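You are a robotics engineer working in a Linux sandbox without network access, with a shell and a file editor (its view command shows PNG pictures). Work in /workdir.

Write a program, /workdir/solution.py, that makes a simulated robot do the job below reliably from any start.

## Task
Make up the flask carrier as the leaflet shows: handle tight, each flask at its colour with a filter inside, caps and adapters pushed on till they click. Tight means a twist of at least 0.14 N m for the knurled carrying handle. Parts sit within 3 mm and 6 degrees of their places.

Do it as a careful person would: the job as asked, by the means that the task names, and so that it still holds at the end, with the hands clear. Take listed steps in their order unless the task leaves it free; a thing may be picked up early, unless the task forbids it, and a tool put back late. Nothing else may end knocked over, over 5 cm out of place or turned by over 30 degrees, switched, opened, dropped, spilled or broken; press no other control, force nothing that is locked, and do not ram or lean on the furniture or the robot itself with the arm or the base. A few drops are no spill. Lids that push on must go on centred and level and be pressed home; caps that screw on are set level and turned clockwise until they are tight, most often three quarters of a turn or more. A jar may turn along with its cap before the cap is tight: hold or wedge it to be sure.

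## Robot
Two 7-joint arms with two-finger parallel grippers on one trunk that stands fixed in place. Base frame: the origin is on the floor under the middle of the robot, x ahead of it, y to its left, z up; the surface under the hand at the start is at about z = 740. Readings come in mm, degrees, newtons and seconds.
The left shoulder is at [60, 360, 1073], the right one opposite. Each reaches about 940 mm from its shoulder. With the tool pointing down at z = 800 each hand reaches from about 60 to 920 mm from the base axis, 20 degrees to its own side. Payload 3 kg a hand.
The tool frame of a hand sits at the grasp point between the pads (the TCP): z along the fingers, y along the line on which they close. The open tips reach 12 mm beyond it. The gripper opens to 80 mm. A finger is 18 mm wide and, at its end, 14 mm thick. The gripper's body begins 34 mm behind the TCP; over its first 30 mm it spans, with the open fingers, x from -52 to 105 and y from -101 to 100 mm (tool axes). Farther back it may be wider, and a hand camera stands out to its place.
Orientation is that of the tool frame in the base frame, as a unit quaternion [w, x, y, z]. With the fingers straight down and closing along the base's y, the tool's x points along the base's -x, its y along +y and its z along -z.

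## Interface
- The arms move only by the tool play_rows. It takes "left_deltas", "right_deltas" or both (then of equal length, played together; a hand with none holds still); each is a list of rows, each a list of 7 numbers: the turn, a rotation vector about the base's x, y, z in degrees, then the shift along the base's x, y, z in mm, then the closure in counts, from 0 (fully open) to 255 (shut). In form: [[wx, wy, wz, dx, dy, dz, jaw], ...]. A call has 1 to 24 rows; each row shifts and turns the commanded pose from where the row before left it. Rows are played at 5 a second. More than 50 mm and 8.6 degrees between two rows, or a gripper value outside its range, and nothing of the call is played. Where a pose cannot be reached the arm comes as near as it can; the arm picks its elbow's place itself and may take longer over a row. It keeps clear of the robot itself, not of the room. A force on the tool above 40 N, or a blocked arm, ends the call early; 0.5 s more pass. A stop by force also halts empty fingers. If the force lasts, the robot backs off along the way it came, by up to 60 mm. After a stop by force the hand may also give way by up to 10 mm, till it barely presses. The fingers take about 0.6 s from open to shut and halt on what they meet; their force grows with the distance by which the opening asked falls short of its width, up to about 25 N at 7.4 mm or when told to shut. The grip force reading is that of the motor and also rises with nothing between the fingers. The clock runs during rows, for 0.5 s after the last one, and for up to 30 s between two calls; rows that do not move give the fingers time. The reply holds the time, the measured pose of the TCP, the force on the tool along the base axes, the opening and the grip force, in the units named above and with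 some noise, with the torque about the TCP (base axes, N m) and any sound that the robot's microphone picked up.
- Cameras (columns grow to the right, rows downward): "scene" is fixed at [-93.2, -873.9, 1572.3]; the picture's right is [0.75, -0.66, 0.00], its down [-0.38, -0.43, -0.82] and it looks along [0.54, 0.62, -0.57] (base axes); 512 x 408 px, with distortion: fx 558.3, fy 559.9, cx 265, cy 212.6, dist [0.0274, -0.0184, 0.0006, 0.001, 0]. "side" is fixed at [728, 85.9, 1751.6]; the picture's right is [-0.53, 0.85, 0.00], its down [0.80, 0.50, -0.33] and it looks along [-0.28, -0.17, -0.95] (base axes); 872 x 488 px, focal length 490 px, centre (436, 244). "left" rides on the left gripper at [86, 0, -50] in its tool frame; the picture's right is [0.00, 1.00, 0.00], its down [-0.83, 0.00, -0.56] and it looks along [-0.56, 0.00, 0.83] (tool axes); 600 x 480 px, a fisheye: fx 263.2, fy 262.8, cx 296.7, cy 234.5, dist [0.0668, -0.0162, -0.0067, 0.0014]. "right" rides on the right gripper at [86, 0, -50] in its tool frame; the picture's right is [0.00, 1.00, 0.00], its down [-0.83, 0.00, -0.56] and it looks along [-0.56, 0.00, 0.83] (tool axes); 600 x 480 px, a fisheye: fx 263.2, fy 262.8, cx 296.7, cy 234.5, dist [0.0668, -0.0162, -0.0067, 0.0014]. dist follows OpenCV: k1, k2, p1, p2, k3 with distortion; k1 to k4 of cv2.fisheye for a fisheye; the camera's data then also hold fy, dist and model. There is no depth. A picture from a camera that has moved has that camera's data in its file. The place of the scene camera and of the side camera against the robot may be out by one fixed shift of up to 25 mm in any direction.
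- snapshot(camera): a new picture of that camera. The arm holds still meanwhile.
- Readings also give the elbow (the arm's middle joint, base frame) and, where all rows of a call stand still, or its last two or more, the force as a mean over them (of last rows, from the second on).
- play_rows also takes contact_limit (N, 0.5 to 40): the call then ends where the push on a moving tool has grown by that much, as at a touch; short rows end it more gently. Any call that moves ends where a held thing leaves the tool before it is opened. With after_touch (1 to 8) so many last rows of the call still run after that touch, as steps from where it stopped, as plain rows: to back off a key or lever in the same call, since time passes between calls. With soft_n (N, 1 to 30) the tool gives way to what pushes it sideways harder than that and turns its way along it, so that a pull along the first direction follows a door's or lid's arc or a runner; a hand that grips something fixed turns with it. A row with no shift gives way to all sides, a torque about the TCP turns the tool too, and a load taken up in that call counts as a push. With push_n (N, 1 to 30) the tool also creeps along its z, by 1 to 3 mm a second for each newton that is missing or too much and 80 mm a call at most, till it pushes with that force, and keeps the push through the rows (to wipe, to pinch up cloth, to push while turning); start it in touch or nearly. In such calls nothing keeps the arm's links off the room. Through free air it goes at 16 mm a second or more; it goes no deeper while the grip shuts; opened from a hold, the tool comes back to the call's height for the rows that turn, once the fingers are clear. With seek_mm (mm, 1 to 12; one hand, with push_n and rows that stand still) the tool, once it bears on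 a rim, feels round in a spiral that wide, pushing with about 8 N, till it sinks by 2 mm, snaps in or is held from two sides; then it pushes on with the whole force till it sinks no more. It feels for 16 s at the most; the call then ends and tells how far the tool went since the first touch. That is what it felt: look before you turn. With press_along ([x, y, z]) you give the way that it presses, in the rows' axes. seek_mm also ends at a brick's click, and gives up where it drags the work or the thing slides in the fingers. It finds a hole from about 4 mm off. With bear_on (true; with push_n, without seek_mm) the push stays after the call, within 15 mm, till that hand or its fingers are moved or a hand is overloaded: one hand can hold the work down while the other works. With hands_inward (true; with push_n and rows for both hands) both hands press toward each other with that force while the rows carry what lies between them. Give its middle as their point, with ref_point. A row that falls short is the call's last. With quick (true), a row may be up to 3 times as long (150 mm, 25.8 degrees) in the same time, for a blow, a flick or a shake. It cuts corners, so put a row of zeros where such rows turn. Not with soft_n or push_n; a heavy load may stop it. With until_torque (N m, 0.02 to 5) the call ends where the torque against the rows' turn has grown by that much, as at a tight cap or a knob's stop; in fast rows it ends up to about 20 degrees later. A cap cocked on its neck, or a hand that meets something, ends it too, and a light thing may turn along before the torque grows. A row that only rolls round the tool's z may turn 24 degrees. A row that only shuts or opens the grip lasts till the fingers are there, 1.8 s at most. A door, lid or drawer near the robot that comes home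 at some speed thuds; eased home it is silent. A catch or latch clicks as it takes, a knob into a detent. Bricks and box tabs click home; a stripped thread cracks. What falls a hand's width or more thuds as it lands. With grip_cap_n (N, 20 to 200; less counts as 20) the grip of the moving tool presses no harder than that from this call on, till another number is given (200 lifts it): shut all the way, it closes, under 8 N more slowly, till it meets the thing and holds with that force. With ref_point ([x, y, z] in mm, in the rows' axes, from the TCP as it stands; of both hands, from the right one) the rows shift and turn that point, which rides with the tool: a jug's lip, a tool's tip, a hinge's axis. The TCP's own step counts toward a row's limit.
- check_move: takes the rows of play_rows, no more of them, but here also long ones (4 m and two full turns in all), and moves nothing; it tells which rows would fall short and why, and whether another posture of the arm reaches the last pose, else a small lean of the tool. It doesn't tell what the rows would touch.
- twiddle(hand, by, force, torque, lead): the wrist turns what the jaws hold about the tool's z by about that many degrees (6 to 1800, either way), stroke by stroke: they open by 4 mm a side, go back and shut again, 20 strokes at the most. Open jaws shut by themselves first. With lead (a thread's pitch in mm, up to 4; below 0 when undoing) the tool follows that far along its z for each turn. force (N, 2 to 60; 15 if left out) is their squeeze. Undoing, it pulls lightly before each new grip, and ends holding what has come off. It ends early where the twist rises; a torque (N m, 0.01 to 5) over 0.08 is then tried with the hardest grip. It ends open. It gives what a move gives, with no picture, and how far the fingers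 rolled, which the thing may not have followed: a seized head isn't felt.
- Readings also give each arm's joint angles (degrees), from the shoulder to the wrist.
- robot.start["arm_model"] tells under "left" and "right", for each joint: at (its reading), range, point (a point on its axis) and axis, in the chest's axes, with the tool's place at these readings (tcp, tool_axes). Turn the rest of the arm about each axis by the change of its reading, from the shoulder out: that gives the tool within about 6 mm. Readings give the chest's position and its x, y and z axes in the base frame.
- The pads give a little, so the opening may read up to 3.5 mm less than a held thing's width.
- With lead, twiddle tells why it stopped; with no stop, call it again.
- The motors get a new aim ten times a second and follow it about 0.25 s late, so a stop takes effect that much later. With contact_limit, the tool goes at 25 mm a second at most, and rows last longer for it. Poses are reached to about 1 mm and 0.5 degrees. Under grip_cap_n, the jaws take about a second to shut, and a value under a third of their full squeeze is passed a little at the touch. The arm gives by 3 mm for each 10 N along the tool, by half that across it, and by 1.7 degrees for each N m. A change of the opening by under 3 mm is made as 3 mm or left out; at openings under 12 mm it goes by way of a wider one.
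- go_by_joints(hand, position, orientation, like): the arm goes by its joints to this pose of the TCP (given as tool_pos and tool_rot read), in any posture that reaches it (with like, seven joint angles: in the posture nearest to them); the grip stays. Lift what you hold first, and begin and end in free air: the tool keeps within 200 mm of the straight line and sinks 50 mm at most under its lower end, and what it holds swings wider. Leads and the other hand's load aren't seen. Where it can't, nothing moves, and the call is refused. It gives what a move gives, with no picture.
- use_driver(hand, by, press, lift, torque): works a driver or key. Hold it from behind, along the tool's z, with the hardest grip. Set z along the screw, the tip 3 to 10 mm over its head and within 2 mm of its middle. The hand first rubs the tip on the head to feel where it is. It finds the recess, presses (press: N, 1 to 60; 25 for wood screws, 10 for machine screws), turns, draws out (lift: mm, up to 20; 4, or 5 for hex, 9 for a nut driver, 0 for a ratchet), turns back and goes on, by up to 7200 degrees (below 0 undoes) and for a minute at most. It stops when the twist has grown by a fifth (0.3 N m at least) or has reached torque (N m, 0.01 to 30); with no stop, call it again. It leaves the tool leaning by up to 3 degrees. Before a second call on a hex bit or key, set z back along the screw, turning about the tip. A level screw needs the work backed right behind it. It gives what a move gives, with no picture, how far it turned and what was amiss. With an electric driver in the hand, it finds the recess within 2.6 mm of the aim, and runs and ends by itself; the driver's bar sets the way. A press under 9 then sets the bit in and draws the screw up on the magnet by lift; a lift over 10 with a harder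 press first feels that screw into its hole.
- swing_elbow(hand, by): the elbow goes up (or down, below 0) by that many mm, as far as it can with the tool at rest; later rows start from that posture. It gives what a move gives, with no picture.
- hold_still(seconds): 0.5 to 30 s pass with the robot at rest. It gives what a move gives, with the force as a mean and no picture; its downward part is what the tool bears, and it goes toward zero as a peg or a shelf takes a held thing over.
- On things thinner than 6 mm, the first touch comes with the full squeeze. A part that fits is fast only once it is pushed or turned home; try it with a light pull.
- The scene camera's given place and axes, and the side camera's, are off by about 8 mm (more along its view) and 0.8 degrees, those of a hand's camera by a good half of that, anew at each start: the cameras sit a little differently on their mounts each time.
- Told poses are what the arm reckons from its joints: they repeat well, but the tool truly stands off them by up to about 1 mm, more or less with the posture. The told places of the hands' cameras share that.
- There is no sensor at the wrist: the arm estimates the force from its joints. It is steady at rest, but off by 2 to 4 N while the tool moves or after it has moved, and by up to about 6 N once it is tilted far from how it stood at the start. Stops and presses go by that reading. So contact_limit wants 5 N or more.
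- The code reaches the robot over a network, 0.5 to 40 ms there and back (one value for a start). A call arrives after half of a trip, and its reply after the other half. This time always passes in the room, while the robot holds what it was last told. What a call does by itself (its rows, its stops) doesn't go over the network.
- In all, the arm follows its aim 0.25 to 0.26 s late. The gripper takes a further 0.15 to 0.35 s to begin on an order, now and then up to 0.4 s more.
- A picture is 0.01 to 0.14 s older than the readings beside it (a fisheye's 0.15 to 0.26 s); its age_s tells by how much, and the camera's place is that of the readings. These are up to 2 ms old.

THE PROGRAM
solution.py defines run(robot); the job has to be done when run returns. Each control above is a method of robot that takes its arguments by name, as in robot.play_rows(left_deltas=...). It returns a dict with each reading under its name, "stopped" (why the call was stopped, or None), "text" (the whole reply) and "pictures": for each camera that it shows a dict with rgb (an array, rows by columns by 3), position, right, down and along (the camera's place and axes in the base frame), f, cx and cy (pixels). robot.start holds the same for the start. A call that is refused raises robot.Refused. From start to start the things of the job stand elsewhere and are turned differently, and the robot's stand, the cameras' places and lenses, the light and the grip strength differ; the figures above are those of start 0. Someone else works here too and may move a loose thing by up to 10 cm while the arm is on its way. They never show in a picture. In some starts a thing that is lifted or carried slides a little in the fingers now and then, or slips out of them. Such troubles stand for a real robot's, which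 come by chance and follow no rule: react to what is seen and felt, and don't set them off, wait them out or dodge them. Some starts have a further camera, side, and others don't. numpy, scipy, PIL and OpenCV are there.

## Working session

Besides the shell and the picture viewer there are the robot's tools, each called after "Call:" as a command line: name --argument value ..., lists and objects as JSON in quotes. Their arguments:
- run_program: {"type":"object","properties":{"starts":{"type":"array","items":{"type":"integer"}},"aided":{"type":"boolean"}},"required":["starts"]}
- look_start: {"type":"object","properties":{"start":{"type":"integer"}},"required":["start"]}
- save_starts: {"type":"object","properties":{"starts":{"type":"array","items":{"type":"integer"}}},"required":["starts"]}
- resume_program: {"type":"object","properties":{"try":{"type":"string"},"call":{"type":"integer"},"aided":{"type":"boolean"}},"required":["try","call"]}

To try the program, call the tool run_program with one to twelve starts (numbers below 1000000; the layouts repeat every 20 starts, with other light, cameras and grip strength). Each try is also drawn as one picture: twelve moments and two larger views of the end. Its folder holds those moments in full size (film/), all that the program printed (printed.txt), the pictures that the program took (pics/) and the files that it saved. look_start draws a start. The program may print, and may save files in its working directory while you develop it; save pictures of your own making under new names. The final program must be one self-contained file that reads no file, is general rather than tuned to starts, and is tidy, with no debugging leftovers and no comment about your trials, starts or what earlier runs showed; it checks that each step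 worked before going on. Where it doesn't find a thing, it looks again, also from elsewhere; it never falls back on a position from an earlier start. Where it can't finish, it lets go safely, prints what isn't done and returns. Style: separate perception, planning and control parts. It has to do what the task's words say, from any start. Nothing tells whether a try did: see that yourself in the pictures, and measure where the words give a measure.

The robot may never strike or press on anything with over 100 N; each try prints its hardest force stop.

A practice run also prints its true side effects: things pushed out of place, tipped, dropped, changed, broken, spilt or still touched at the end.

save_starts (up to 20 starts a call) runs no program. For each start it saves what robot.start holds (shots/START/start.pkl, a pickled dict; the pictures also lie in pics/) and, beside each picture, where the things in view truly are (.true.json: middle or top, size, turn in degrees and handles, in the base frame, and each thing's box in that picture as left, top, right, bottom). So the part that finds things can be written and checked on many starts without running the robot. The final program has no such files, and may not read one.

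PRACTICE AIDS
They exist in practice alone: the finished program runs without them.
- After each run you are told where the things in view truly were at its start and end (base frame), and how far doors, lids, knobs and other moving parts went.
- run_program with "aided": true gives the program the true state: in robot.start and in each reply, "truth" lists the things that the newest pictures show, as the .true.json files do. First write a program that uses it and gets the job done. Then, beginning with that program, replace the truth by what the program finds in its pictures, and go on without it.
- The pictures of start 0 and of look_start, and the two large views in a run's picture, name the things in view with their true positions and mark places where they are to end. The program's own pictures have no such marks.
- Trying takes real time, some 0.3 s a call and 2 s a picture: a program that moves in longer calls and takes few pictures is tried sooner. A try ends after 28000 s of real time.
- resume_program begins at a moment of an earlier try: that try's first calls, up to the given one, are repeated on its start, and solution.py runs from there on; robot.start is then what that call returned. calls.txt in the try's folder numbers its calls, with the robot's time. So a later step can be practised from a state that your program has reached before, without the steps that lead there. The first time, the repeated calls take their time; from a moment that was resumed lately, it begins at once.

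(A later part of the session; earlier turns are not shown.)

```bash
cd /workdir && wc -l src/*.py && cat build.sh && cat src/a_geometry.py src/b_models.py
```

```text
   105 src/a_geometry.py
   356 src/b_models.py
   371 src/c_perception.py
   219 src/d_scene.py
   439 src/e_planning.py
   233 src/f_control.py
   435 src/g_job.py
   162 src/z_debug.py
  2320 total
#!/bin/bash
# build.sh final | build.sh dev ["python lines"]
cd /workdir
cat src/[a-h]_*.py > lib.py
cat lib.py src/z_debug.py > dbg.py
if [ "$1" = final ]; then cp lib.py solution.py; elif [ -n "$1" ]; then cp dbg.py solution.py; echo "$2" >> solution.py; fi
true
"""Makes up the flask carrier: handle, flasks, filters, caps and adapters, in the leaflet's order.

Lengths are in mm, angles in degrees, forces in N. A pose is a 4 x 4 matrix in the base frame.
The file has five parts: geometry and models, perception, planning, control, and the job itself.
"""
import contextlib
import heapq
import itertools
from dataclasses import dataclass

import cv2
import numpy as np
from scipy.spatial import ConvexHull, cKDTree
from scipy.spatial.transform import Rotation, Slerp

# ======================================================================================
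# Geometry
# ======================================================================================

X, Y, Z = np.eye(3)
DOWN = np.diag([-1.0, 1.0, -1.0])  # the tool pointing down, with its camera toward the robot


def unit(v):
    return v / (np.linalg.norm(v, axis=-1, keepdims=True) + 1e-12)


def turn(axis, degrees):
    return cv2.Rodrigues(np.asarray(axis, float) * np.radians(degrees))[0]


def rotation_vector(R):
    return Rotation.from_matrix(R).as_rotvec(degrees=True)


def angle_between(a, b):
    return np.degrees(np.arctan2(np.linalg.norm(np.cross(a, b), axis=-1), np.sum(a * b, axis=-1)))


def swing(a, b):
    """The least rotation that takes direction a to direction b."""
    return turn(unit(np.cross(a, b)), angle_between(a, b))


def heading(v):
    return np.degrees(np.arctan2(v[..., 1], v[..., 0]))


def wrap(degrees, middle=0.0):
    return (degrees - middle + 180) % 360 - 180 + middle


def pose(position=(0, 0, 0), R=np.eye(3)):
    T = np.eye(4)
    T[:3, :3], T[:3, 3] = R, position
    return T


def inverse(T):
    return np.linalg.inv(T)


def rigid(T):
    """The true pose that is nearest to a slightly stretched one."""
    left, _, right = np.linalg.svd(T[:3, :3])
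    return pose(T[:3, 3], left @ right)


def apply(T, points):
    return points @ T[:3, :3].T + T[:3, 3]


def shifted(T, by):
    return pose(T[:3, 3] + by, T[:3, :3])


def close(A, B, mm, degrees):
    return np.linalg.norm(A[:3, 3] - B[:3, 3]) < mm and np.linalg.norm(rotation_vector(A[:3, :3] @ B[:3, :3].T)) < degrees


def twist(step):
    """The pose given by a shift (first three numbers) and a rotation vector (last three)."""
    return pose(step[:3], turn(step[3:], 1.0))


def spread(start, end, spacing):
    """Evenly spread points between two ends, each in the middle of its stretch."""
    count = max(1, round(float(np.linalg.norm(end - start)) / spacing))
    return start + (np.arange(count)[:, None] + 0.5) / count * (end - start)


def spokes(axis, radius, spacing):
    """Unit vectors round an axis whose ends lie about so far apart on a circle of this radius."""
    count = max(8, round(2 * np.pi * radius / spacing))
    angles = (np.arange(count)[:, None] + 0.5) * 2 * np.pi / count
    first = unit(np.cross(axis, X if abs(axis[0]) < 0.9 else Y))
    return np.cos(angles) * first + np.sin(angles) * np.cross(axis, first)


def grid(low, high, spacing):
    """All points of a regular grid that fills a rectangle."""
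    axes = [np.arange(a, b + spacing / 2, spacing) for a, b in zip(low, high)]
    return np.stack(np.meshgrid(*axes, indexing="ij"), -1).reshape(-1, len(axes))


# ======================================================================================
# Models of the things and of the hand
# ======================================================================================

TABLE_Z = 740.0
SHEET = 6.0  # thickness of the mat and of the tray
COLOURS = ("red", "blue", "yellow", "green")
WELL_X = dict(zip(COLOURS, (-108.0, -48.0, 48.0, 108.0)))  # along the carrier


class Rod:
    """A cylinder from a to b. Rims says which of its ends show as edges."""

    def __init__(self, a, b, radius, finish=None, rims=(True, True)):
        self.a, self.b = (np.array(p, float) if np.ndim(p) else p * Z for p in (a, b))
        self.radius, self.finish, self.rims = radius, finish, rims
        self.axis, self.length = unit(self.b - self.a), np.linalg.norm(self.b - self.a)

    def creases(self, spacing):
        return [Ring(end, self.radius, self.axis).creases(spacing)[0]
                for end, shown in zip((self.a, self.b), self.rims) if shown]

    def outline(self, eye, spacing, streaks):
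        """The two lines along which the sight from the eye grazes the wall."""
        middle = spread(self.a, self.b, spacing)
        toward = eye - self.a - (eye - self.a) @ self.axis * self.axis
        cosine = self.radius / max(np.linalg.norm(toward), self.radius)
        front, side = unit(toward) * cosine, np.cross(self.axis, unit(toward)) * np.sqrt(1 - cosine ** 2)
        along = np.broadcast_to(self.axis, middle.shape)
        lines = [front - side, front + side]
        if streaks and self.finish == "polished":
            lines += [unit(unit(toward) + across * side) for across in (-0.6, 0, 0.6)]
        return [(middle + self.radius * line, along) for line in lines]

    def skin(self, spacing):
        out = spokes(self.axis, self.radius, spacing)
        wall = spread(self.a, self.b, spacing)[:, None] + self.radius * out
        ends = [end + r * spokes(self.axis, r, spacing) for end in (self.a, self.b)
                for r in np.arange(self.radius, 1, -spacing)]
        return np.vstack([wall.reshape(-1, 3)] + ends)

    def holds(self, points):
        along = (points - self.a) @ self.axis
        off_axis = np.linalg.norm(points - self.a - along[:, None] * self.axis, axis=1)
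        return (along > 0) & (along < self.length) & (off_axis < self.radius)

    def hides(self, eye, points, inset):
        """Whether the rod, made smaller by the inset, lies between the eye and each point."""
        ray, origin = points - eye, eye - self.a
        ray_z, origin_z = ray @ self.axis + 1e-9, origin @ self.axis
        a = np.sum(ray * ray, axis=1) - ray_z ** 2 + 1e-9
        b = ray @ origin - ray_z * origin_z
        square = b * b - a * (origin @ origin - origin_z ** 2 - (self.radius - inset) ** 2)
        root = np.sqrt(np.maximum(square, 0))
        ends = (inset - origin_z) / ray_z, (self.length - inset - origin_z) / ray_z
        enter = np.maximum(np.maximum((-b - root) / a, np.minimum(*ends)), 0)
        leave = np.minimum(np.minimum((-b + root) / a, np.maximum(*ends)), 1)
        return enter < leave


class Box:
    """A box along the axes of its thing. Of its edges, those round the top are looked for."""

    finish = None

    def __init__(self, xs, ys, zs):
        self.low, self.high = np.sort(np.array([xs, ys, zs], float), axis=1).T

    def creases(self, spacing):
        (x0, y0, _), (x1, y1, z) = self.low, self.high
        corners = np.array([[x0, y0, z], [x1, y0, z], [x1, y1, z], [x0, y1, z]])
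        sides = [(spread(a, b, 2 * spacing), unit(b - a)) for a, b in zip(corners, np.roll(corners, -1, 0))]
        return [(points, np.broadcast_to(along, points.shape)) for points, along in sides]

    def outline(self, eye, spacing, streaks):
        return []

    def skin(self, spacing):
        axes = [np.linspace(a, b, int((b - a) / spacing) + 2) for a, b in zip(self.low, self.high)]
        points = np.stack(np.meshgrid(*axes), -1).reshape(-1, 3)
        return points[((points == self.low) | (points == self.high)).any(axis=1)]

    def holds(self, points):
        return ((points > self.low) & (points < self.high)).all(axis=1)

    def hides(self, eye, points, inset):
        ray = points - eye + 1e-9
        first, second = (self.low + inset - eye) / ray, (self.high - inset - eye) / ray
        enter = np.maximum(np.minimum(first, second).max(axis=1), 0)
        return enter < np.minimum(np.maximum(first, second).min(axis=1), 1)


class Ring:
    """A circular edge on a surface: the rim of a hole or the border of a colour."""

    def __init__(self, centre, radius, axis=Z):
        self.centre = np.array(centre, float) if np.ndim(centre) else centre * Z
        self.radius, self.axis = radius, axis

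    def creases(self, spacing):
        out = spokes(self.axis, self.radius, spacing)
        return [(self.centre + self.radius * out, np.cross(self.axis, out))]


class Shape:
    """A rigid thing in its own frame: solids, rings on them, and marks of colour as (paint, points)."""

    def __init__(self, solids, rings=(), marks=(), spacing=3.0):
        self.solids, self.marks, self.spacing = solids, marks, spacing
        self.creases = [edge for item in (*solids, *rings) for edge in item.creases(spacing)]
        self.skin = np.vstack([s.skin(1.5 * spacing) for s in solids])
        self.middle = (self.skin.min(axis=0) + self.skin.max(axis=0)) / 2
        self.reach = np.linalg.norm(self.skin - self.middle, axis=1).max()

    def hides(self, eye, points, inset=0.3, through_glass=True):
        hidden = np.zeros(len(points), bool)
        for solid in self.solids:
            if not (through_glass and solid.finish == "glass"):
                hidden |= solid.hides(eye, points, inset)
        return hidden

    def contour(self, eye, streaks=False):
        """Points on the edges that the eye sees, and the edges' directions there.

        Streaks adds the lines of light and dark that run along polished tubes.
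        """
        edges = self.creases + [edge for s in self.solids for edge in s.outline(eye, self.spacing, streaks)]
        points, directions = (np.vstack(column) for column in zip(*edges))
        seen = ~self.hides(eye, points)
        return points[seen], directions[seen]


def band(paint, radius, heights, x=0.0):
    """A mark of colour: circles of one radius at some heights."""
    return paint, np.vstack([(x, 0, z) + radius * spokes(Z, radius, 10.0) for z in heights])


def flask_shape(colour):
    return Shape([Rod(0, 48, 19.8, "glass", (False, False)), Rod(48, 73, 20),
                  Rod(73, 86, 19.8, "glass", (False, False)), Rod(93, 106, 15.5, "glass", (False, True))],
                 [Ring(106, 14)], [band(colour, 20, (54, 60, 66))])


KNEE, LEAN = 47 * Z, turn(X, -45) @ Z  # an adapter rises from its tip to the knee, then leans toward its y


def adapter_shape():
    path = [0 * Z, KNEE - 9 * Z, KNEE + 9 * LEAN, KNEE + 45.3 * LEAN]
    tube = [Rod(a, b, 6, "polished", (i == 0, False)) for i, (a, b) in enumerate(zip(path, path[1:]))]
    wall = np.vstack([spread(rod.a, rod.b, 7.0) + 6 * side for rod in tube for side in spokes(rod.axis, 6, 5.0)])
    return Shape(tube + [Rod(path[-1], KNEE + 48.5 * LEAN, 9.7, "polished")], marks=[("warm", wall)], spacing=2.5)


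CARRIER = Shape([Box((-142, 142), (-33.2, 33.2), (0, 36))],
                [Ring((x, 0, 36.3), r) for x in WELL_X.values() for r in (21.5, 26.5)] + [Ring(36, 5.2)],
                [band("pale " + colour, 24.5, [36.3], x) for colour, x in WELL_X.items()], spacing=4.0)
ADAPTER_HOLES = [np.array((x, y, SHEET)) for x in (11.0, 73.0) for y in (-42.0, 42.0)]  # their floors, on the tray
HANDLE_HOLE = np.array((112.0, 0.0, 12.0))
TRAY = Shape([Box((-133, 133), (-73.5, 73.5), (0, SHEET)), Box((-7, 127), (-60, 60), (SHEET, 26))],
             [Ring(hole + 20 * Z, 7) for hole in ADAPTER_HOLES], spacing=3.5)
MAT = Shape([Box((-134, 134), (-79, 79), (0, SHEET))],
            marks=[("mat", grid((-120, -70, SHEET), (120, 70, SHEET), 35.0))], spacing=4.0)
LEAFLET = Shape([Box((0, 297), (-210, 210), (-3, 0))], marks=[("warm", grid((15, -195, 0), (150, 195, 0), 26.0))],
                spacing=6.0)
HANDLE = Shape([Rod(0, 14, 3.8), Rod(14, 18, 7.8), Rod(18, 123, 4.8, None, (False, False)),
                Rod(123, 143.5, 12.8), Rod(125, 141.5, 14.5, None, (False, False))],
               marks=[band("black", 14.5, (128, 138)), band("black", 8, [143.5])])
FLASKS = {colour: flask_shape(colour) for colour in COLOURS}
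FILTER = Shape([Rod(0, 7.5, 13, None, (False, False)), Rod(7.5, 15, 15)], [Ring(15, 11)],
               [band("white", 13, [15]), band("white", 13, [7.5])], spacing=2.5)
CAP = Shape([Rod(0, 26.5, 23.6), Rod(26.5, 45.3, 11.6)], [Ring(45.3, 6.8)],
            [band("brown", 23.6, (8, 20)), band("brown", 18, [26.5]), band("brown", 11.6, [37])])
ADAPTER = adapter_shape()
FLANGE = Shape(ADAPTER.solids[-1:], spacing=1.5)
END_FOR_END = pose(KNEE) @ pose(R=turn(unit(LEAN - Z), 180)) @ pose(-KNEE)  # only the flange tells these two apart
HAND_BODY = [Box((-22, 22), (-102, 102), (-45, -34)), Box((-31, 31), (-102, 102), (-100, -45)),
             Box((-52, -30), (-20, 20), (-88, -44)), Box((25, 80), (-14, 14), (-102, -68)),
             Box((-48, 48), (-55, 55), (-260, -97))]
HAND_CAMERA = Box((72, 112), (-22, 22), (-90, -48))
HAND_CAMERA_AT = np.array([86.0, 0.0, -50.0])


def pad_edges(opening, half=8.85, back=-5.5, tip=9.2, thick=8.4):
    """Points on the crisp edges of the two black pads, and their directions, in the tool frame."""
    lines = np.array([[(half, 1, tip), (half, thick + 2, tip)], [(-half, 0, back), (-half, thick - 1, back)],
                      [(half, thick, back + 1), (half, thick, tip - 1)],
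                      [(1 - half, thick, back), (half - 1, thick, back)]]) + opening / 2 * Y
    lines = np.vstack([lines, lines * (1, -1, 1)])
    points = np.linspace(lines[:, 0], lines[:, 1], 10, axis=1)
    return points.reshape(-1, 3), np.repeat(unit(lines[:, 1] - lines[:, 0]), 10, axis=0)


def fingers(opening):
    """Both fingers as boxes in the tool frame."""
    steps = ((9, 0, 14, (-9, 12)), (10, 2, 20, (-20, -9)), (10.5, 6, 27, (-36, -20)))
    return [Box((-half, half), (side * (opening / 2 + inner), side * (opening / 2 + outer)), zs)
            for half, inner, outer, zs in steps for side in (-1, 1)]


def yaws(step, low=0, high=360):
    return [turn(Z, angle) for angle in np.arange(low, high, step)]


def lying(tilt, step):
    return [R @ turn(Y, tilt) for R in yaws(step)]


@dataclass(frozen=True, eq=False)
class Grip:
    """A way to pinch a part round one of its axes. Tilt 0 takes it from above, 90 from the side."""
    point: np.ndarray  # on that axis, between the pads
    axis: np.ndarray
    width: float
    tilt: float
    cost: float
    spins: tuple = tuple(range(0, 360, 15))  # round the axis; at 0 the fingers close along the part's x
    depth: float = 0.0  # how far beyond the TCP the point lies
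    plays: tuple = (18, 12, 7)  # by how much the fingers may open wider than the part

    def tools(self, T=np.eye(4)):
        """The tool's poses on a part at this pose. Where there are several spins, x is taken to point upward."""
        frame = T[:3, :3] @ swing(Z, self.axis)
        start = heading(frame[2] if abs(frame[2, 2]) < 0.998 else frame[0]) if len(self.spins) > 1 else 0.0
        turns = [frame @ turn(Z, start + spin + 90) @ turn(Y, -self.tilt) @ DOWN for spin in self.spins]
        return [pose(apply(T, self.point) - self.depth * R[:, 2], R) for R in turns]


@dataclass(frozen=True, eq=False)
class Press(Grip):
    """The shut fingertips, set from above on a lying part to slide it along the bench."""
    radius: float = 0.0  # of the part at the point

    def tools(self, T=np.eye(4)):
        return super().tools(pose(apply(T, self.point) - self.point + (self.radius + 1.5 + tip_drop(self.tilt)) * Z))


def tip_drop(tilt):
    """How far below the TCP the fingertips end."""
    return 12 * np.cos(np.radians(tilt)) + 9 * abs(np.sin(np.radians(tilt)))


def top_grips(floor, width, tilts, **options):
    """Grips from above whose fingertips end at the height of the floor."""
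    return [Grip((floor + tip_drop(tilt)) * Z, Z, width, tilt, cost, **options) for tilt, cost in tilts.items()]


def adapter_grips(floor, leans, spins=(0,)):
    """Grips on an adapter's upright end that lean away from its flange. With a tilt below 0 the camera is over the flange."""
    return [grip for spin in spins for lean, cost in leans.items()
            for grip in top_grips(floor, 12.0, {lean: cost}, spins=(spin,))
            + top_grips(floor, 12.0, {-lean: cost + 3}, spins=(spin + 180,))]


def side_grips(point, axis, width, cost, tilts=(90, 70, 110, -90, -70, -110), depths=(0, 4, 6, 7.5)):
    """Grips across an axis. With a tilt above 0 the hand's camera is on the side of the axis's start."""
    rolls = tuple(base + roll for base in (90, 270) for roll in range(-30, 31, 10))
    return [Grip(point, axis, width, tilt, cost + depth / 2 + abs(abs(tilt) - 90) / 8, rolls, depth)
            for tilt in tilts for depth in depths]


def presses(point, radius, cost):
    return [Press(point, Z, 0.0, tilt, cost + abs(tilt) / 10, tuple(range(0, 360, 20)), plays=(1,), radius=radius)
            for tilt in (0, 15, -15, 30, -30)]


@dataclass(frozen=True, eq=False)
class Kind:
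    """A sort of part: how it looks and lies, how it may be held, and how it sits on the carrier."""
    name: str
    shape: Shape
    sure: float  # the quality from which it counts as seen
    rests: list  # groups of orientations in which it may lie, the likeliest first
    seating_grips: list  # with these it can be put in its place
    passing_grips: list  # these leave room for the other hand to take it in a seating grip
    moving_grips: list  # with these it can only be moved into the open
    seat: float  # height of its origin over the bench when in place
    entry: float  # how far above that it first meets what takes it
    fastening: str  # "rests", "clicks" or "screws"
    spare: float = 0.0  # it is let go this far above its seat
    squash: float = 0.0  # a soft part is pinched by only this share of its width, so that it stays round
    presses: list = ()  # with these it can be slid out of a place that is too narrow for a grip

    @property
    def grips(self):
        return self.seating_grips + self.passing_grips + self.moving_grips


LEANS = {0: 0.0, 12: 0.6, -12: 0.8, 25: 1.5, -25: 2.0, 35: 3.0, -35: 4.0, 45: 5.0, -45: 6.0}
UPRIGHT = [np.eye(3)]
HANDLE_KIND = Kind("handle", HANDLE, 0.24, [lying(86, 6)], top_grips(120, 29.5, {0: 0.0}),
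                   side_grips(85 * Z, Z, 9.5, 1) + side_grips(60 * Z, Z, 9.5, 2),
                   side_grips(132 * Z, Z, 29.5, 1), 22.0, 14.0, "screws",
                   presses=presses(90 * Z, 4.8, 0) + presses(55 * Z, 4.8, 1) + presses(132 * Z, 14.5, 1))
FLASK_KINDS = {colour: Kind(colour + " flask", shape, 0.22, [UPRIGHT, lying(90, 10)], top_grips(94, 30.5, LEANS),
                            side_grips(45 * Z, Z, 39.5, 1) + side_grips(25 * Z, Z, 39.5, 2),
                            side_grips(70 * Z, Z, 39.5, 1), 8.0, 28.0, "rests", 0.5)
               for colour, shape in FLASKS.items()}
FILTER_KIND = Kind("filter", FILTER, 0.38, [UPRIGHT, lying(90, 20)],
                   top_grips(5.5, 29.0, {0: 0.0, 12: 1.5, -12: 1.5, 25: 3.0, -25: 3.0, 45: 6.0, -45: 6.0})
                   + top_grips(9.0, 29.0, {0: 8.0, 25: 10.0}),
                   side_grips(9 * Z, Z, 29.0, 1) + [Grip(1 * Z, Z, 28.0, 180, 1.0)], [], 106.5, 7.5, "rests", 2.5)
CAP_KIND = Kind("cap", CAP, 0.25, [UPRIGHT, lying(90, 15)], top_grips(28, 23.0, LEANS),
                side_grips(12 * Z, Z, 47.0, 1), side_grips(37 * Z, Z, 23.0, 1), 100.0, 21.5, "clicks", squash=0.1)
ADAPTER_KIND = Kind("adapter", ADAPTER, 0.22, [lying(90, 12) + lying(-90, 12)],
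                    adapter_grips(29, {25: 0.0, 15: 1.0, 35: 1.0, 45: 3.0}) + adapter_grips(38, {3: 4.0})
                    + adapter_grips(27, {20: 4.0, 35: 4.0}, (-30, 30)),
                    side_grips(12 * Z, Z, 12.0, 0, (90, 110)) + side_grips(6 * Z, Z, 12.0, 2, (90, 110)),
                    side_grips(28 * Z, Z, 12.0, 0) + side_grips(12 * Z, Z, 12.0, 2, (-90,))
                    + side_grips(KNEE + 18 * LEAN, LEAN, 12.0, 0) + side_grips(KNEE + 32 * LEAN, LEAN, 12.0, 1),
                    126.0, 20.0, "clicks",
                    presses=presses(KNEE + 2 * (LEAN - Z), 6.0, 0) + presses(25 * Z, 6.0, 2) + presses(KNEE + 22 * LEAN, 6.0, 2))


def resting_up(shape, up):
    """The direction in a shape's own frame that points up once it has toppled, from one given, onto a level surface."""
    faces, centre = ConvexHull(shape.skin).equations, shape.skin.mean(axis=0)
    ups, heights = -faces[:, :3], -faces @ (*centre, 1)
    feet = centre - heights[:, None] * ups
    stable = (faces[:, 3] - feet @ ups.T).max(axis=1) < 0.01
    return ups[np.argmin(np.where(stable, angle_between(ups, up) + heights, np.inf))]


def resting_on(shape, R, place):
    """The pose at which a shape, turned as given, lies on a level surface with its middle over a place on it."""
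    return pose(place - (R @ shape.middle) * (1, 1, 0) - (shape.skin @ R[2]).min() * Z, R)


@dataclass(eq=False)
class Thing:
    shape: Shape
    pose: np.ndarray
    kind: Kind = None
    in_hole: bool = False  # it stands in one of the holes of the tray's block

    @property
    def middle(self):
        return apply(self.pose, self.shape.middle)

    @property
    def skin(self):
        return apply(self.pose, self.shape.skin)

    @property
    def tilt(self):
        return angle_between(self.pose[:3, 2], Z)

    @property
    def sure(self):
        """The quality from which a loose part counts as seen; less is needed where it has but one way to stand."""
        return self.kind.sure * (0.6 if self.in_hole else 1.0)

    def holds(self, points):
        local = apply(inverse(self.pose), points)
        return np.any([solid.holds(local) for solid in self.shape.solids], axis=0)
```

```bash
cd /workdir && cat src/c_perception.py
```

```text
# ======================================================================================
# Perception
# ======================================================================================

DIRECTIONS = 8  # edge directions that the coarse search tells apart
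BENCH_TINT = np.array([0.905, 1.125, 0.97])  # its red, green and blue under white light
PAINTS = {  # hue, how far it may stray, and the saturation from doubtful to sure
    "red": (2, 12, 0.40, 0.55), "blue": (216, 16, 0.42, 0.56), "yellow": (49, 14, 0.35, 0.55),
    "green": (138, 25, 0.33, 0.46), "brown": (12, 14, 0.18, 0.32), "mat": (208, 14, 0.12, 0.24),
    "pale red": (3, 18, 0.08, 0.22), "pale blue": (217, 16, 0.08, 0.20), "pale yellow": (51, 16, 0.08, 0.20),
    "pale green": (130, 32, 0.05, 0.15)}


class Camera:
    """A hand's fisheye. Mount is how it truly sits, against the place that the robot tells; gains undo its colour cast."""

    def __init__(self, picture):
        self.focal = np.array([picture["f"], picture["fy"]])
        self.centre = np.array([picture["cx"], picture["cy"]])
        self.distortion = np.array(picture["dist"], float)
        self.size = picture["rgb"].shape[1::-1]
        self.mount, self.gains = np.eye(4), np.ones(3, np.float32)
        width, height = self.size
        pixels = np.stack(np.meshgrid(np.arange(1.5, width, 4), np.arange(1.5, height, 4)), -1)
        flat = cv2.fisheye.undistortPoints(((pixels - self.centre) / self.focal).reshape(-1, 1, 2),
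                                           np.eye(3), self.distortion).reshape(-1, 2)
        self.rays = unit(np.column_stack([flat, np.ones(len(flat))]))
        self.in_lens = np.linalg.norm(pixels - self.centre, axis=-1) < 0.485 * width

    def project(self, points):
        """Pixels of points given in the camera's own frame."""
        off_axis = np.hypot(points[..., 0], points[..., 1]) + 1e-9
        theta = np.minimum(np.arctan2(off_axis, points[..., 2]), 1.4)
        k, square = self.distortion, theta * theta
        scale = theta * (1 + square * (k[0] + square * (k[1] + square * (k[2] + square * k[3])))) / off_axis
        return points[..., :2] * scale[..., None] * self.focal + self.centre


class View:
    """One picture of a hand's camera, with the measures of edge and colour that are drawn from it."""

    def __init__(self, camera, picture, tool, opening):
        self.camera, self.tool, self.opening = camera, tool, opening
        axes = np.column_stack([picture["right"], picture["down"], picture["along"]])
        self.told = pose(picture["position"], Rotation.from_matrix(axes).as_matrix())
        self.rgb = cv2.GaussianBlur(picture["rgb"].astype(np.float32), (0, 0), 0.8)
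        self.tensor = self._edge_tensor()
        self.mask_hand()
        self._maps = {}

    def _edge_tensor(self):
        """Per pixel: xx, xy and yy of the colour gradient, and the least square that counts as an edge."""
        light = self.rgb.mean(axis=2, keepdims=True)
        channels = 2 * self.rgb - light
        gx, gy = (cv2.Scharr(channels, cv2.CV_32F, *order, scale=1 / 32) for order in ((1, 0), (0, 1)))
        floor = (0.5 + 0.016 * cv2.blur(light, (5, 5))) ** 2
        return np.dstack([(gx * gx).mean(axis=2), (gx * gy).mean(axis=2), (gy * gy).mean(axis=2), floor])

    def mask_hand(self):
        """Marks the pixels that show the room rather than the hand itself."""
        in_tool = inverse(self.tool) @ self.pose
        ends = apply(in_tool, 250 * self.camera.rays)
        boxes = HAND_BODY[:2] + fingers(self.opening)
        covered = np.any([box.hides(in_tool[:3, 3], ends, -1.0) for box in boxes], axis=0)
        free = self.camera.in_lens & ~covered.reshape(self.camera.in_lens.shape)
        free[[0, -1]] = free[:, [0, -1]] = False
        self.free = cv2.resize(free.astype(np.uint8), self.camera.size, interpolation=cv2.INTER_NEAREST) > 0

    @property
    def pose(self):
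        return self.told @ self.camera.mount

    @property
    def eye(self):
        return self.pose[:3, 3]

    def project(self, points):
        return self.camera.project(apply(inverse(self.pose), points))

    def index(self, pixels):
        """Where pixels lie in a flattened picture; those outside it go to its border."""
        width, height = self.camera.size
        whole = np.clip(pixels + 0.5, 0, (width - 1, height - 1)).astype(np.int32)
        return whole[..., 1] * width + whole[..., 0]

    def pixels_per_mm(self, points):
        return self.camera.focal[0] / np.linalg.norm(points.mean(axis=0) - self.eye)

    def hidden(self, points, others):
        """Whether points lie behind one of the other things."""
        hidden = np.zeros(len(points), bool)
        if len(points):
            sight, eye = points - self.eye, self.eye
            for other in others:
                toward = other.middle - eye
                nearest = np.clip(sight @ toward / np.sum(sight * sight, axis=1), 0, 1)[:, None] * sight
                if np.linalg.norm(nearest - toward, axis=1).min() < other.shape.reach:
                    back = inverse(other.pose)
                    hidden |= other.shape.hides(apply(back, eye), apply(back, points), 0.5)
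        return hidden

    def shows(self, points, others=()):
        """Whether points are in the picture and not behind the hand or one of the other things."""
        return self.free.ravel()[self.index(self.project(points))] & ~self.hidden(points, others)

    def normals(self, points, directions):
        along = unit(self.project(points + 0.5 * directions) - self.project(points - 0.5 * directions))
        return np.column_stack([-along[:, 1], along[:, 0]])

    def edge_maps(self):
        """For each direction of the normal, how clearly an edge lies at or next to each pixel."""
        if "edges" not in self._maps:
            angles = np.arange(DIRECTIONS) * np.pi / DIRECTIONS
            layers = [edge_strength(self.tensor, np.float32(np.cos(a)), np.float32(np.sin(a)))[1] for a in angles]
            self._maps["edges"] = np.array([cv2.GaussianBlur(layer, (0, 0), 1.0).ravel() for layer in layers], np.float16)
        return self._maps["edges"]

    def paint_map(self, paint):
        """How well (0 to 1) each pixel matches a paint."""
        if paint not in self._maps:
            rgb = self.rgb * self.camera.gains
            hue, saturation, value = cv2.split(cv2.cvtColor(rgb, cv2.COLOR_RGB2HSV))
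            if paint == "black":
                match = ramp(value / np.median(value[self.free]), 0.67, 0.45)
            elif paint == "white":
                match = ramp(saturation, 0.28, 0.17)
            elif paint == "warm":  # steel and paper, against the cool colours of the bench and the block
                match = ramp(3 * rgb[..., 0] / (rgb.sum(axis=2) + 1), 0.93, 0.985)
            else:
                middle, stray, doubtful, sure = PAINTS[paint]
                match = ramp(np.abs(wrap(hue - middle)) / stray, 1.25, 0.75) * ramp(saturation, doubtful, sure)
            self._maps[paint] = match.ravel().astype(np.float16)
        return self._maps[paint]

    def edge_layers(self, points, directions):
        normals = self.normals(points, directions)
        return np.round(heading(normals) * DIRECTIONS / 180).astype(int) % DIRECTIONS

    def edge_peaks(self, pixels, normals, reach):
        """The edges that cross each normal within reach: their offsets in pixels and their strengths."""
        steps = np.arange(-reach - 1, reach + 2)
        spots = (pixels[:, None] + steps[:, None] * normals[:, None]).astype(np.float32)
        tensor = cv2.remap(self.tensor, spots, None, cv2.INTER_LINEAR, borderMode=cv2.BORDER_REPLICATE)
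        across, strength = edge_strength(tensor, normals[:, :1], normals[:, 1:])
        size = np.sqrt(across)
        before, here, after = size[:, :-2], size[:, 1:-1], size[:, 2:]
        peak = (here > before) & (here >= after)
        offsets = steps[1:-1] + peak * (after - before) / (2 * np.maximum(2 * here - before - after, 1e-6))
        return offsets, peak * strength[:, 1:-1] * np.sqrt(here / (size.max(axis=1, keepdims=True) + 1e-6))


def ramp(value, zero, one):
    return np.clip((value - zero) / (one - zero), 0, 1)


def edge_strength(tensor, nx, ny):
    """The squared gradient along a normal, and how clearly (0 to 1) that is an edge of this direction."""
    xx, xy, yy, floor = np.moveaxis(tensor, -1, 0)
    across = np.maximum(xx * nx * nx + 2 * xy * nx * ny + yy * ny * ny, 0)
    return across, across / (across + 4 * (xx + yy - across) + floor)


def edge_equations(view, points, directions, blur):
    """Matches model edges to the picture's edges within about blur pixels.

    Gives a function that tells how far each point crosses its edge for a small shift and turn in a given
    frame, how far it has to go, and the weight of that match.
    """
    pixels, normals = view.project(points), view.normals(points, directions)
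    offsets, strengths = view.edge_peaks(pixels, normals, int(np.ceil(2.5 * blur)) + 1)
    votes = strengths ** 2 * np.exp(-0.5 * (offsets / blur) ** 2)
    total = votes.sum(axis=1)
    error = (votes * offsets).sum(axis=1) / (total + 1e-9)
    per_mm = np.sum((view.project(points[:, None] + 0.05 * np.eye(3)) - pixels[:, None]) * normals[:, None], 2) / 0.05

    def slopes(frame):
        per_degree = np.radians(np.cross(points - frame[:3, 3], per_mm))
        return np.hstack([per_mm @ frame[:3, :3], per_degree @ frame[:3, :3]])

    return slopes, error, total / (total + 0.1) / (1 + blur ** 2)


def visible_contour(view, shape, T, others=()):
    points, directions = shape.contour(apply(inverse(T), view.eye))
    points, directions = apply(T, points), directions @ T[:3, :3].T
    shown = view.shows(points, others)
    return points[shown], directions[shown]


def visible_marks(view, shape, T, others=()):
    """The shape's marks of colour, with only the points that the camera sees."""
    eye = apply(inverse(T), view.eye)
    marks = [(paint, apply(T, points[~shape.hides(eye, points, 0.05)])) for paint, points in shape.marks]
    return [(paint, points[view.shows(points, others)]) for paint, points in marks]


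def likeness(edge, colour):
    return edge * (0.25 + 0.75 * colour)


def share_seen(view, shape, T, others=()):
    whole = shape.contour(apply(inverse(T), view.eye))[0]
    return view.shows(apply(T, whole), others).mean()


def quality(shape, T, views, others=()):
    """How well (0 to 1) the pictures show the shape at this pose."""
    edges, colours = [np.zeros(0)], []
    for view in views:
        points, directions = visible_contour(view, shape, T, others)
        if len(points) < 8:
            continue
        within = max(1.2, 0.8 * view.pixels_per_mm(points))
        offsets, strengths = view.edge_peaks(view.project(points), view.normals(points, directions), int(2 * within) + 1)
        edges.append((strengths * np.exp(-0.5 * (offsets / within) ** 2)).max(axis=1))
        for paint, spots in visible_marks(view, shape, T, others):
            colours.extend(view.paint_map(paint)[view.index(view.project(spots))])
    edges = np.concatenate(edges)
    enough = 0.35 * min(len(views), 3) * len(shape.contour(apply(inverse(T), views[0].eye))[0])
    return likeness(edges.sum() / max(len(edges), enough), np.mean(colours, dtype=float) if colours else 1.0)


class Probes:
    """Points on a shape at which the pictures are sampled to rate, roughly but fast, many poses near one pose."""

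    def __init__(self, shape, T, views, count, others=()):
        self.sets, self.count, self.painted = [], count, bool(shape.marks)
        for view in views:
            points, directions = shape.contour(apply(inverse(T), view.eye), streaks=True)
            points, directions = apply(T, points), directions @ T[:3, :3].T
            chosen = self._pick(view, points, count, others)
            self.sets.append((0, view, points[chosen], view.edge_layers(points[chosen], directions[chosen])))
            for paint, spots in shape.marks:
                spots = apply(T, spots[~shape.hides(apply(inverse(T), view.eye), spots, 0.05)])
                self.sets.append((1, view, spots[self._pick(view, spots, count // 3 // len(shape.marks) + 1, others)], paint))

    @staticmethod
    def _pick(view, points, count, others):
        chosen = np.unique(np.linspace(0, len(points) - 1, min(count, len(points))).astype(int))
        return chosen[~view.hidden(points[chosen], others)]

    def rate(self, move):
        """Ratings of a batch of poses; move takes points at the first pose to where they lie at each of them."""
        sums, counts = [0.0, 0.0], [0.3 * self.count, 0.1]
        for row, view, points, what in self.sets:
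            index = view.index(view.project(move(points)))
            values = view.paint_map(what)[index] if row else view.edge_maps()[what, index]
            free = view.free.ravel()[index]
            sums[row] += (values * free).sum(axis=1, dtype=np.float32)
            counts[row] += free.sum(axis=1)
        return likeness(sums[0] / counts[0], sums[1] / counts[1] if self.painted else 1.0)


def explore(shape, guess, views, slack, frame, others):
    """The best-rated step away from a guess, by drawing ever tighter batches of random steps."""
    random = np.random.default_rng(0)
    probes, origin, axes = Probes(shape, guess, views, 90, others), frame[:3, 3], frame[:3, :3]
    middle, scatter = np.zeros(6), np.diag(np.square(slack))
    for _ in range(6):
        steps = random.multivariate_normal(middle, scatter, 250)
        turns = Rotation.from_rotvec(steps[:, 3:] @ axes.T, degrees=True).as_matrix().transpose(0, 2, 1)
        ratings = probes.rate(lambda points: (points - origin) @ turns + (origin + steps[:, :3] @ axes.T)[:, None])
        best = steps[np.argsort(0.002 * np.sum(np.square(steps / slack), axis=1) - ratings)[:15]]
        middle, scatter = best.mean(axis=0), 0.8 * np.cov(best.T) + 0.2 * scatter
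    return middle


def fit(shape, guess, views, slack, frame=None, others=(), rough=False):
    """The pose near a guess at which the shape's edges lie best on those of the pictures.

    Slack is how far the guess may be off in shift and turn, along the axes of the frame and about its origin.
    A rough guess is first improved by a random search.
    """
    frame = pose(apply(guess, shape.middle)) if frame is None else frame
    prior = np.diag(1 / np.square(slack))
    step = explore(shape, guess, views, slack, frame, others) if rough else np.zeros(6)
    for within in np.geomspace(1.5 if rough else 2.2, 0.5, 7):
        T = frame @ twist(step) @ inverse(frame) @ guess
        matrix, vector = prior.copy(), -prior @ step
        for view in views:
            points, directions = visible_contour(view, shape, T, others)
            if len(points) < 8:
                continue
            slopes, error, weight = edge_equations(view, points, directions, max(0.8, within * view.pixels_per_mm(points)))
            slopes = slopes(shifted(frame, frame[:3, :3] @ step[:3]))
            weight *= min(0.3, 30 / len(points))  # errors along an edge are not independent
            matrix += slopes.T @ (weight[:, None] * slopes)
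            vector += slopes.T @ (weight * error)
        step += 1.3 * np.linalg.solve(matrix, vector)
    return frame @ twist(step) @ inverse(frame) @ guess


def nearest_views(views, point, count):
    """So many views, of those that have a point in the picture the nearest first."""
    return sorted(views, key=lambda view: (not view.shows(point[None])[0], np.linalg.norm(view.eye - point)))[:count]


def candidates(shape, turns, places, views, sights):
    """Yields poses of a shape that is turned in one of the given ways and rests on one of the places, the likeliest first.

    Each stretch of the places is rated in so many sights, the nearest of the views.
    """
    tile_of = np.unique((places[:, :2] - places[:, :2].min(axis=0)) // 130, axis=0, return_inverse=True)[1]
    found = []
    for tile, R in itertools.product(np.unique(tile_of), turns):
        here = places[tile_of == tile] - Z * ((shape.skin - shape.middle) @ R[2]).min()
        centre = here.mean(axis=0)
        for count, keep in ((14, max(100, len(here) // 12)), (60, 40)):
            probes = Probes(shape, pose(centre - R @ shape.middle, R), nearest_views(views, centre, sights), count)
            ratings = probes.rate(lambda points: points + (here - centre)[:, None])
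            best = np.argsort(-ratings)[:keep]
            here, ratings = here[best], ratings[best]
        found += [(rating, place, R) for rating, place in zip(ratings, here)]
    kept = np.empty((0, 2, 3))
    for _, place, R in sorted(found, key=lambda entry: -entry[0])[:1500]:
        T = pose(place - R @ shape.middle, R)
        ends = apply(T, shape.skin[[0, -1]])
        if (np.linalg.norm(kept - ends, axis=2).max(axis=1) > 14).all():
            kept = np.vstack([kept, [ends]])
            yield T


def balance_colours(view):
    """Finds a camera's colour cast from a view of the bench."""
    points = grid((380, -400, TABLE_Z), (780, 400, TABLE_Z), 12.0)
    colours = view.rgb.reshape(-1, 3)[view.index(view.project(points[view.shows(points)]))] + 1
    tint = np.median(colours / colours.mean(axis=1, keepdims=True), axis=0)
    view.camera.gains = np.clip(BENCH_TINT / tint, 0.85, 1.15).astype(np.float32)


def find_pads(camera, views):
    """A first guess of how a camera sits on its hand: the shift that brings the pads onto their edges."""
    shifts = grid([-16] * 3, [16] * 3, 1.5)
    score = -0.5 * np.sum(shifts ** 2, axis=1) / 80 ** 2
    for view in views:
        pads, along = pad_edges(view.opening)
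        pads, along = apply(view.tool, pads[::2]), along[::2] @ view.tool[:3, :3].T
        pixels = camera.project(apply(inverse(view.told), pads) - shifts[:, None])
        score += view.edge_maps()[view.edge_layers(pads, along), view.index(pixels)].mean(axis=1) / len(views)
    camera.mount = pose(shifts[np.argmax(score)])
    for view in views:
        view.mask_hand()


def calibrate(camera, views, carrier):
    """Finds how a camera sits on its hand, from its own pads and from the carrier in several views.

    Gives the carrier's pose, which is found along with it.
    """
    prior = np.diag(1 / np.square([5.0] * 3 + [0.5] * 3 + [20.0] * 3))
    frame, flat = pose(carrier[:3, 3]), np.eye(6)[:, [0, 1, 5]]
    total, T = np.concatenate([camera.mount[:3, 3], rotation_vector(camera.mount[:3, :3]), [0, 0, 0]]), carrier
    for blur in np.geomspace(4, 0.8, 16):
        matrix, vector = prior.copy(), -prior @ total
        for view in views:
            pads, along = pad_edges(view.opening)
            sights = [(*visible_contour(view, CARRIER, T), flat, blur),
                      (apply(view.tool, pads), along @ view.tool[:3, :3].T, 0 * flat, min(blur, 2.0))]
            for points, directions, moved, within in sights:
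                if len(points) < 8:
                    continue
                slopes, error, weight = edge_equations(view, points, directions, within)
                slopes = np.hstack([-slopes(view.pose), slopes(frame) @ moved])
                matrix += slopes.T @ (weight[:, None] * slopes)
                vector += slopes.T @ (weight * error)
        total += np.linalg.solve(matrix, vector)
        camera.mount = twist(total[:6])
        T = frame @ twist(flat @ total[6:]) @ inverse(frame) @ carrier
    return T
```

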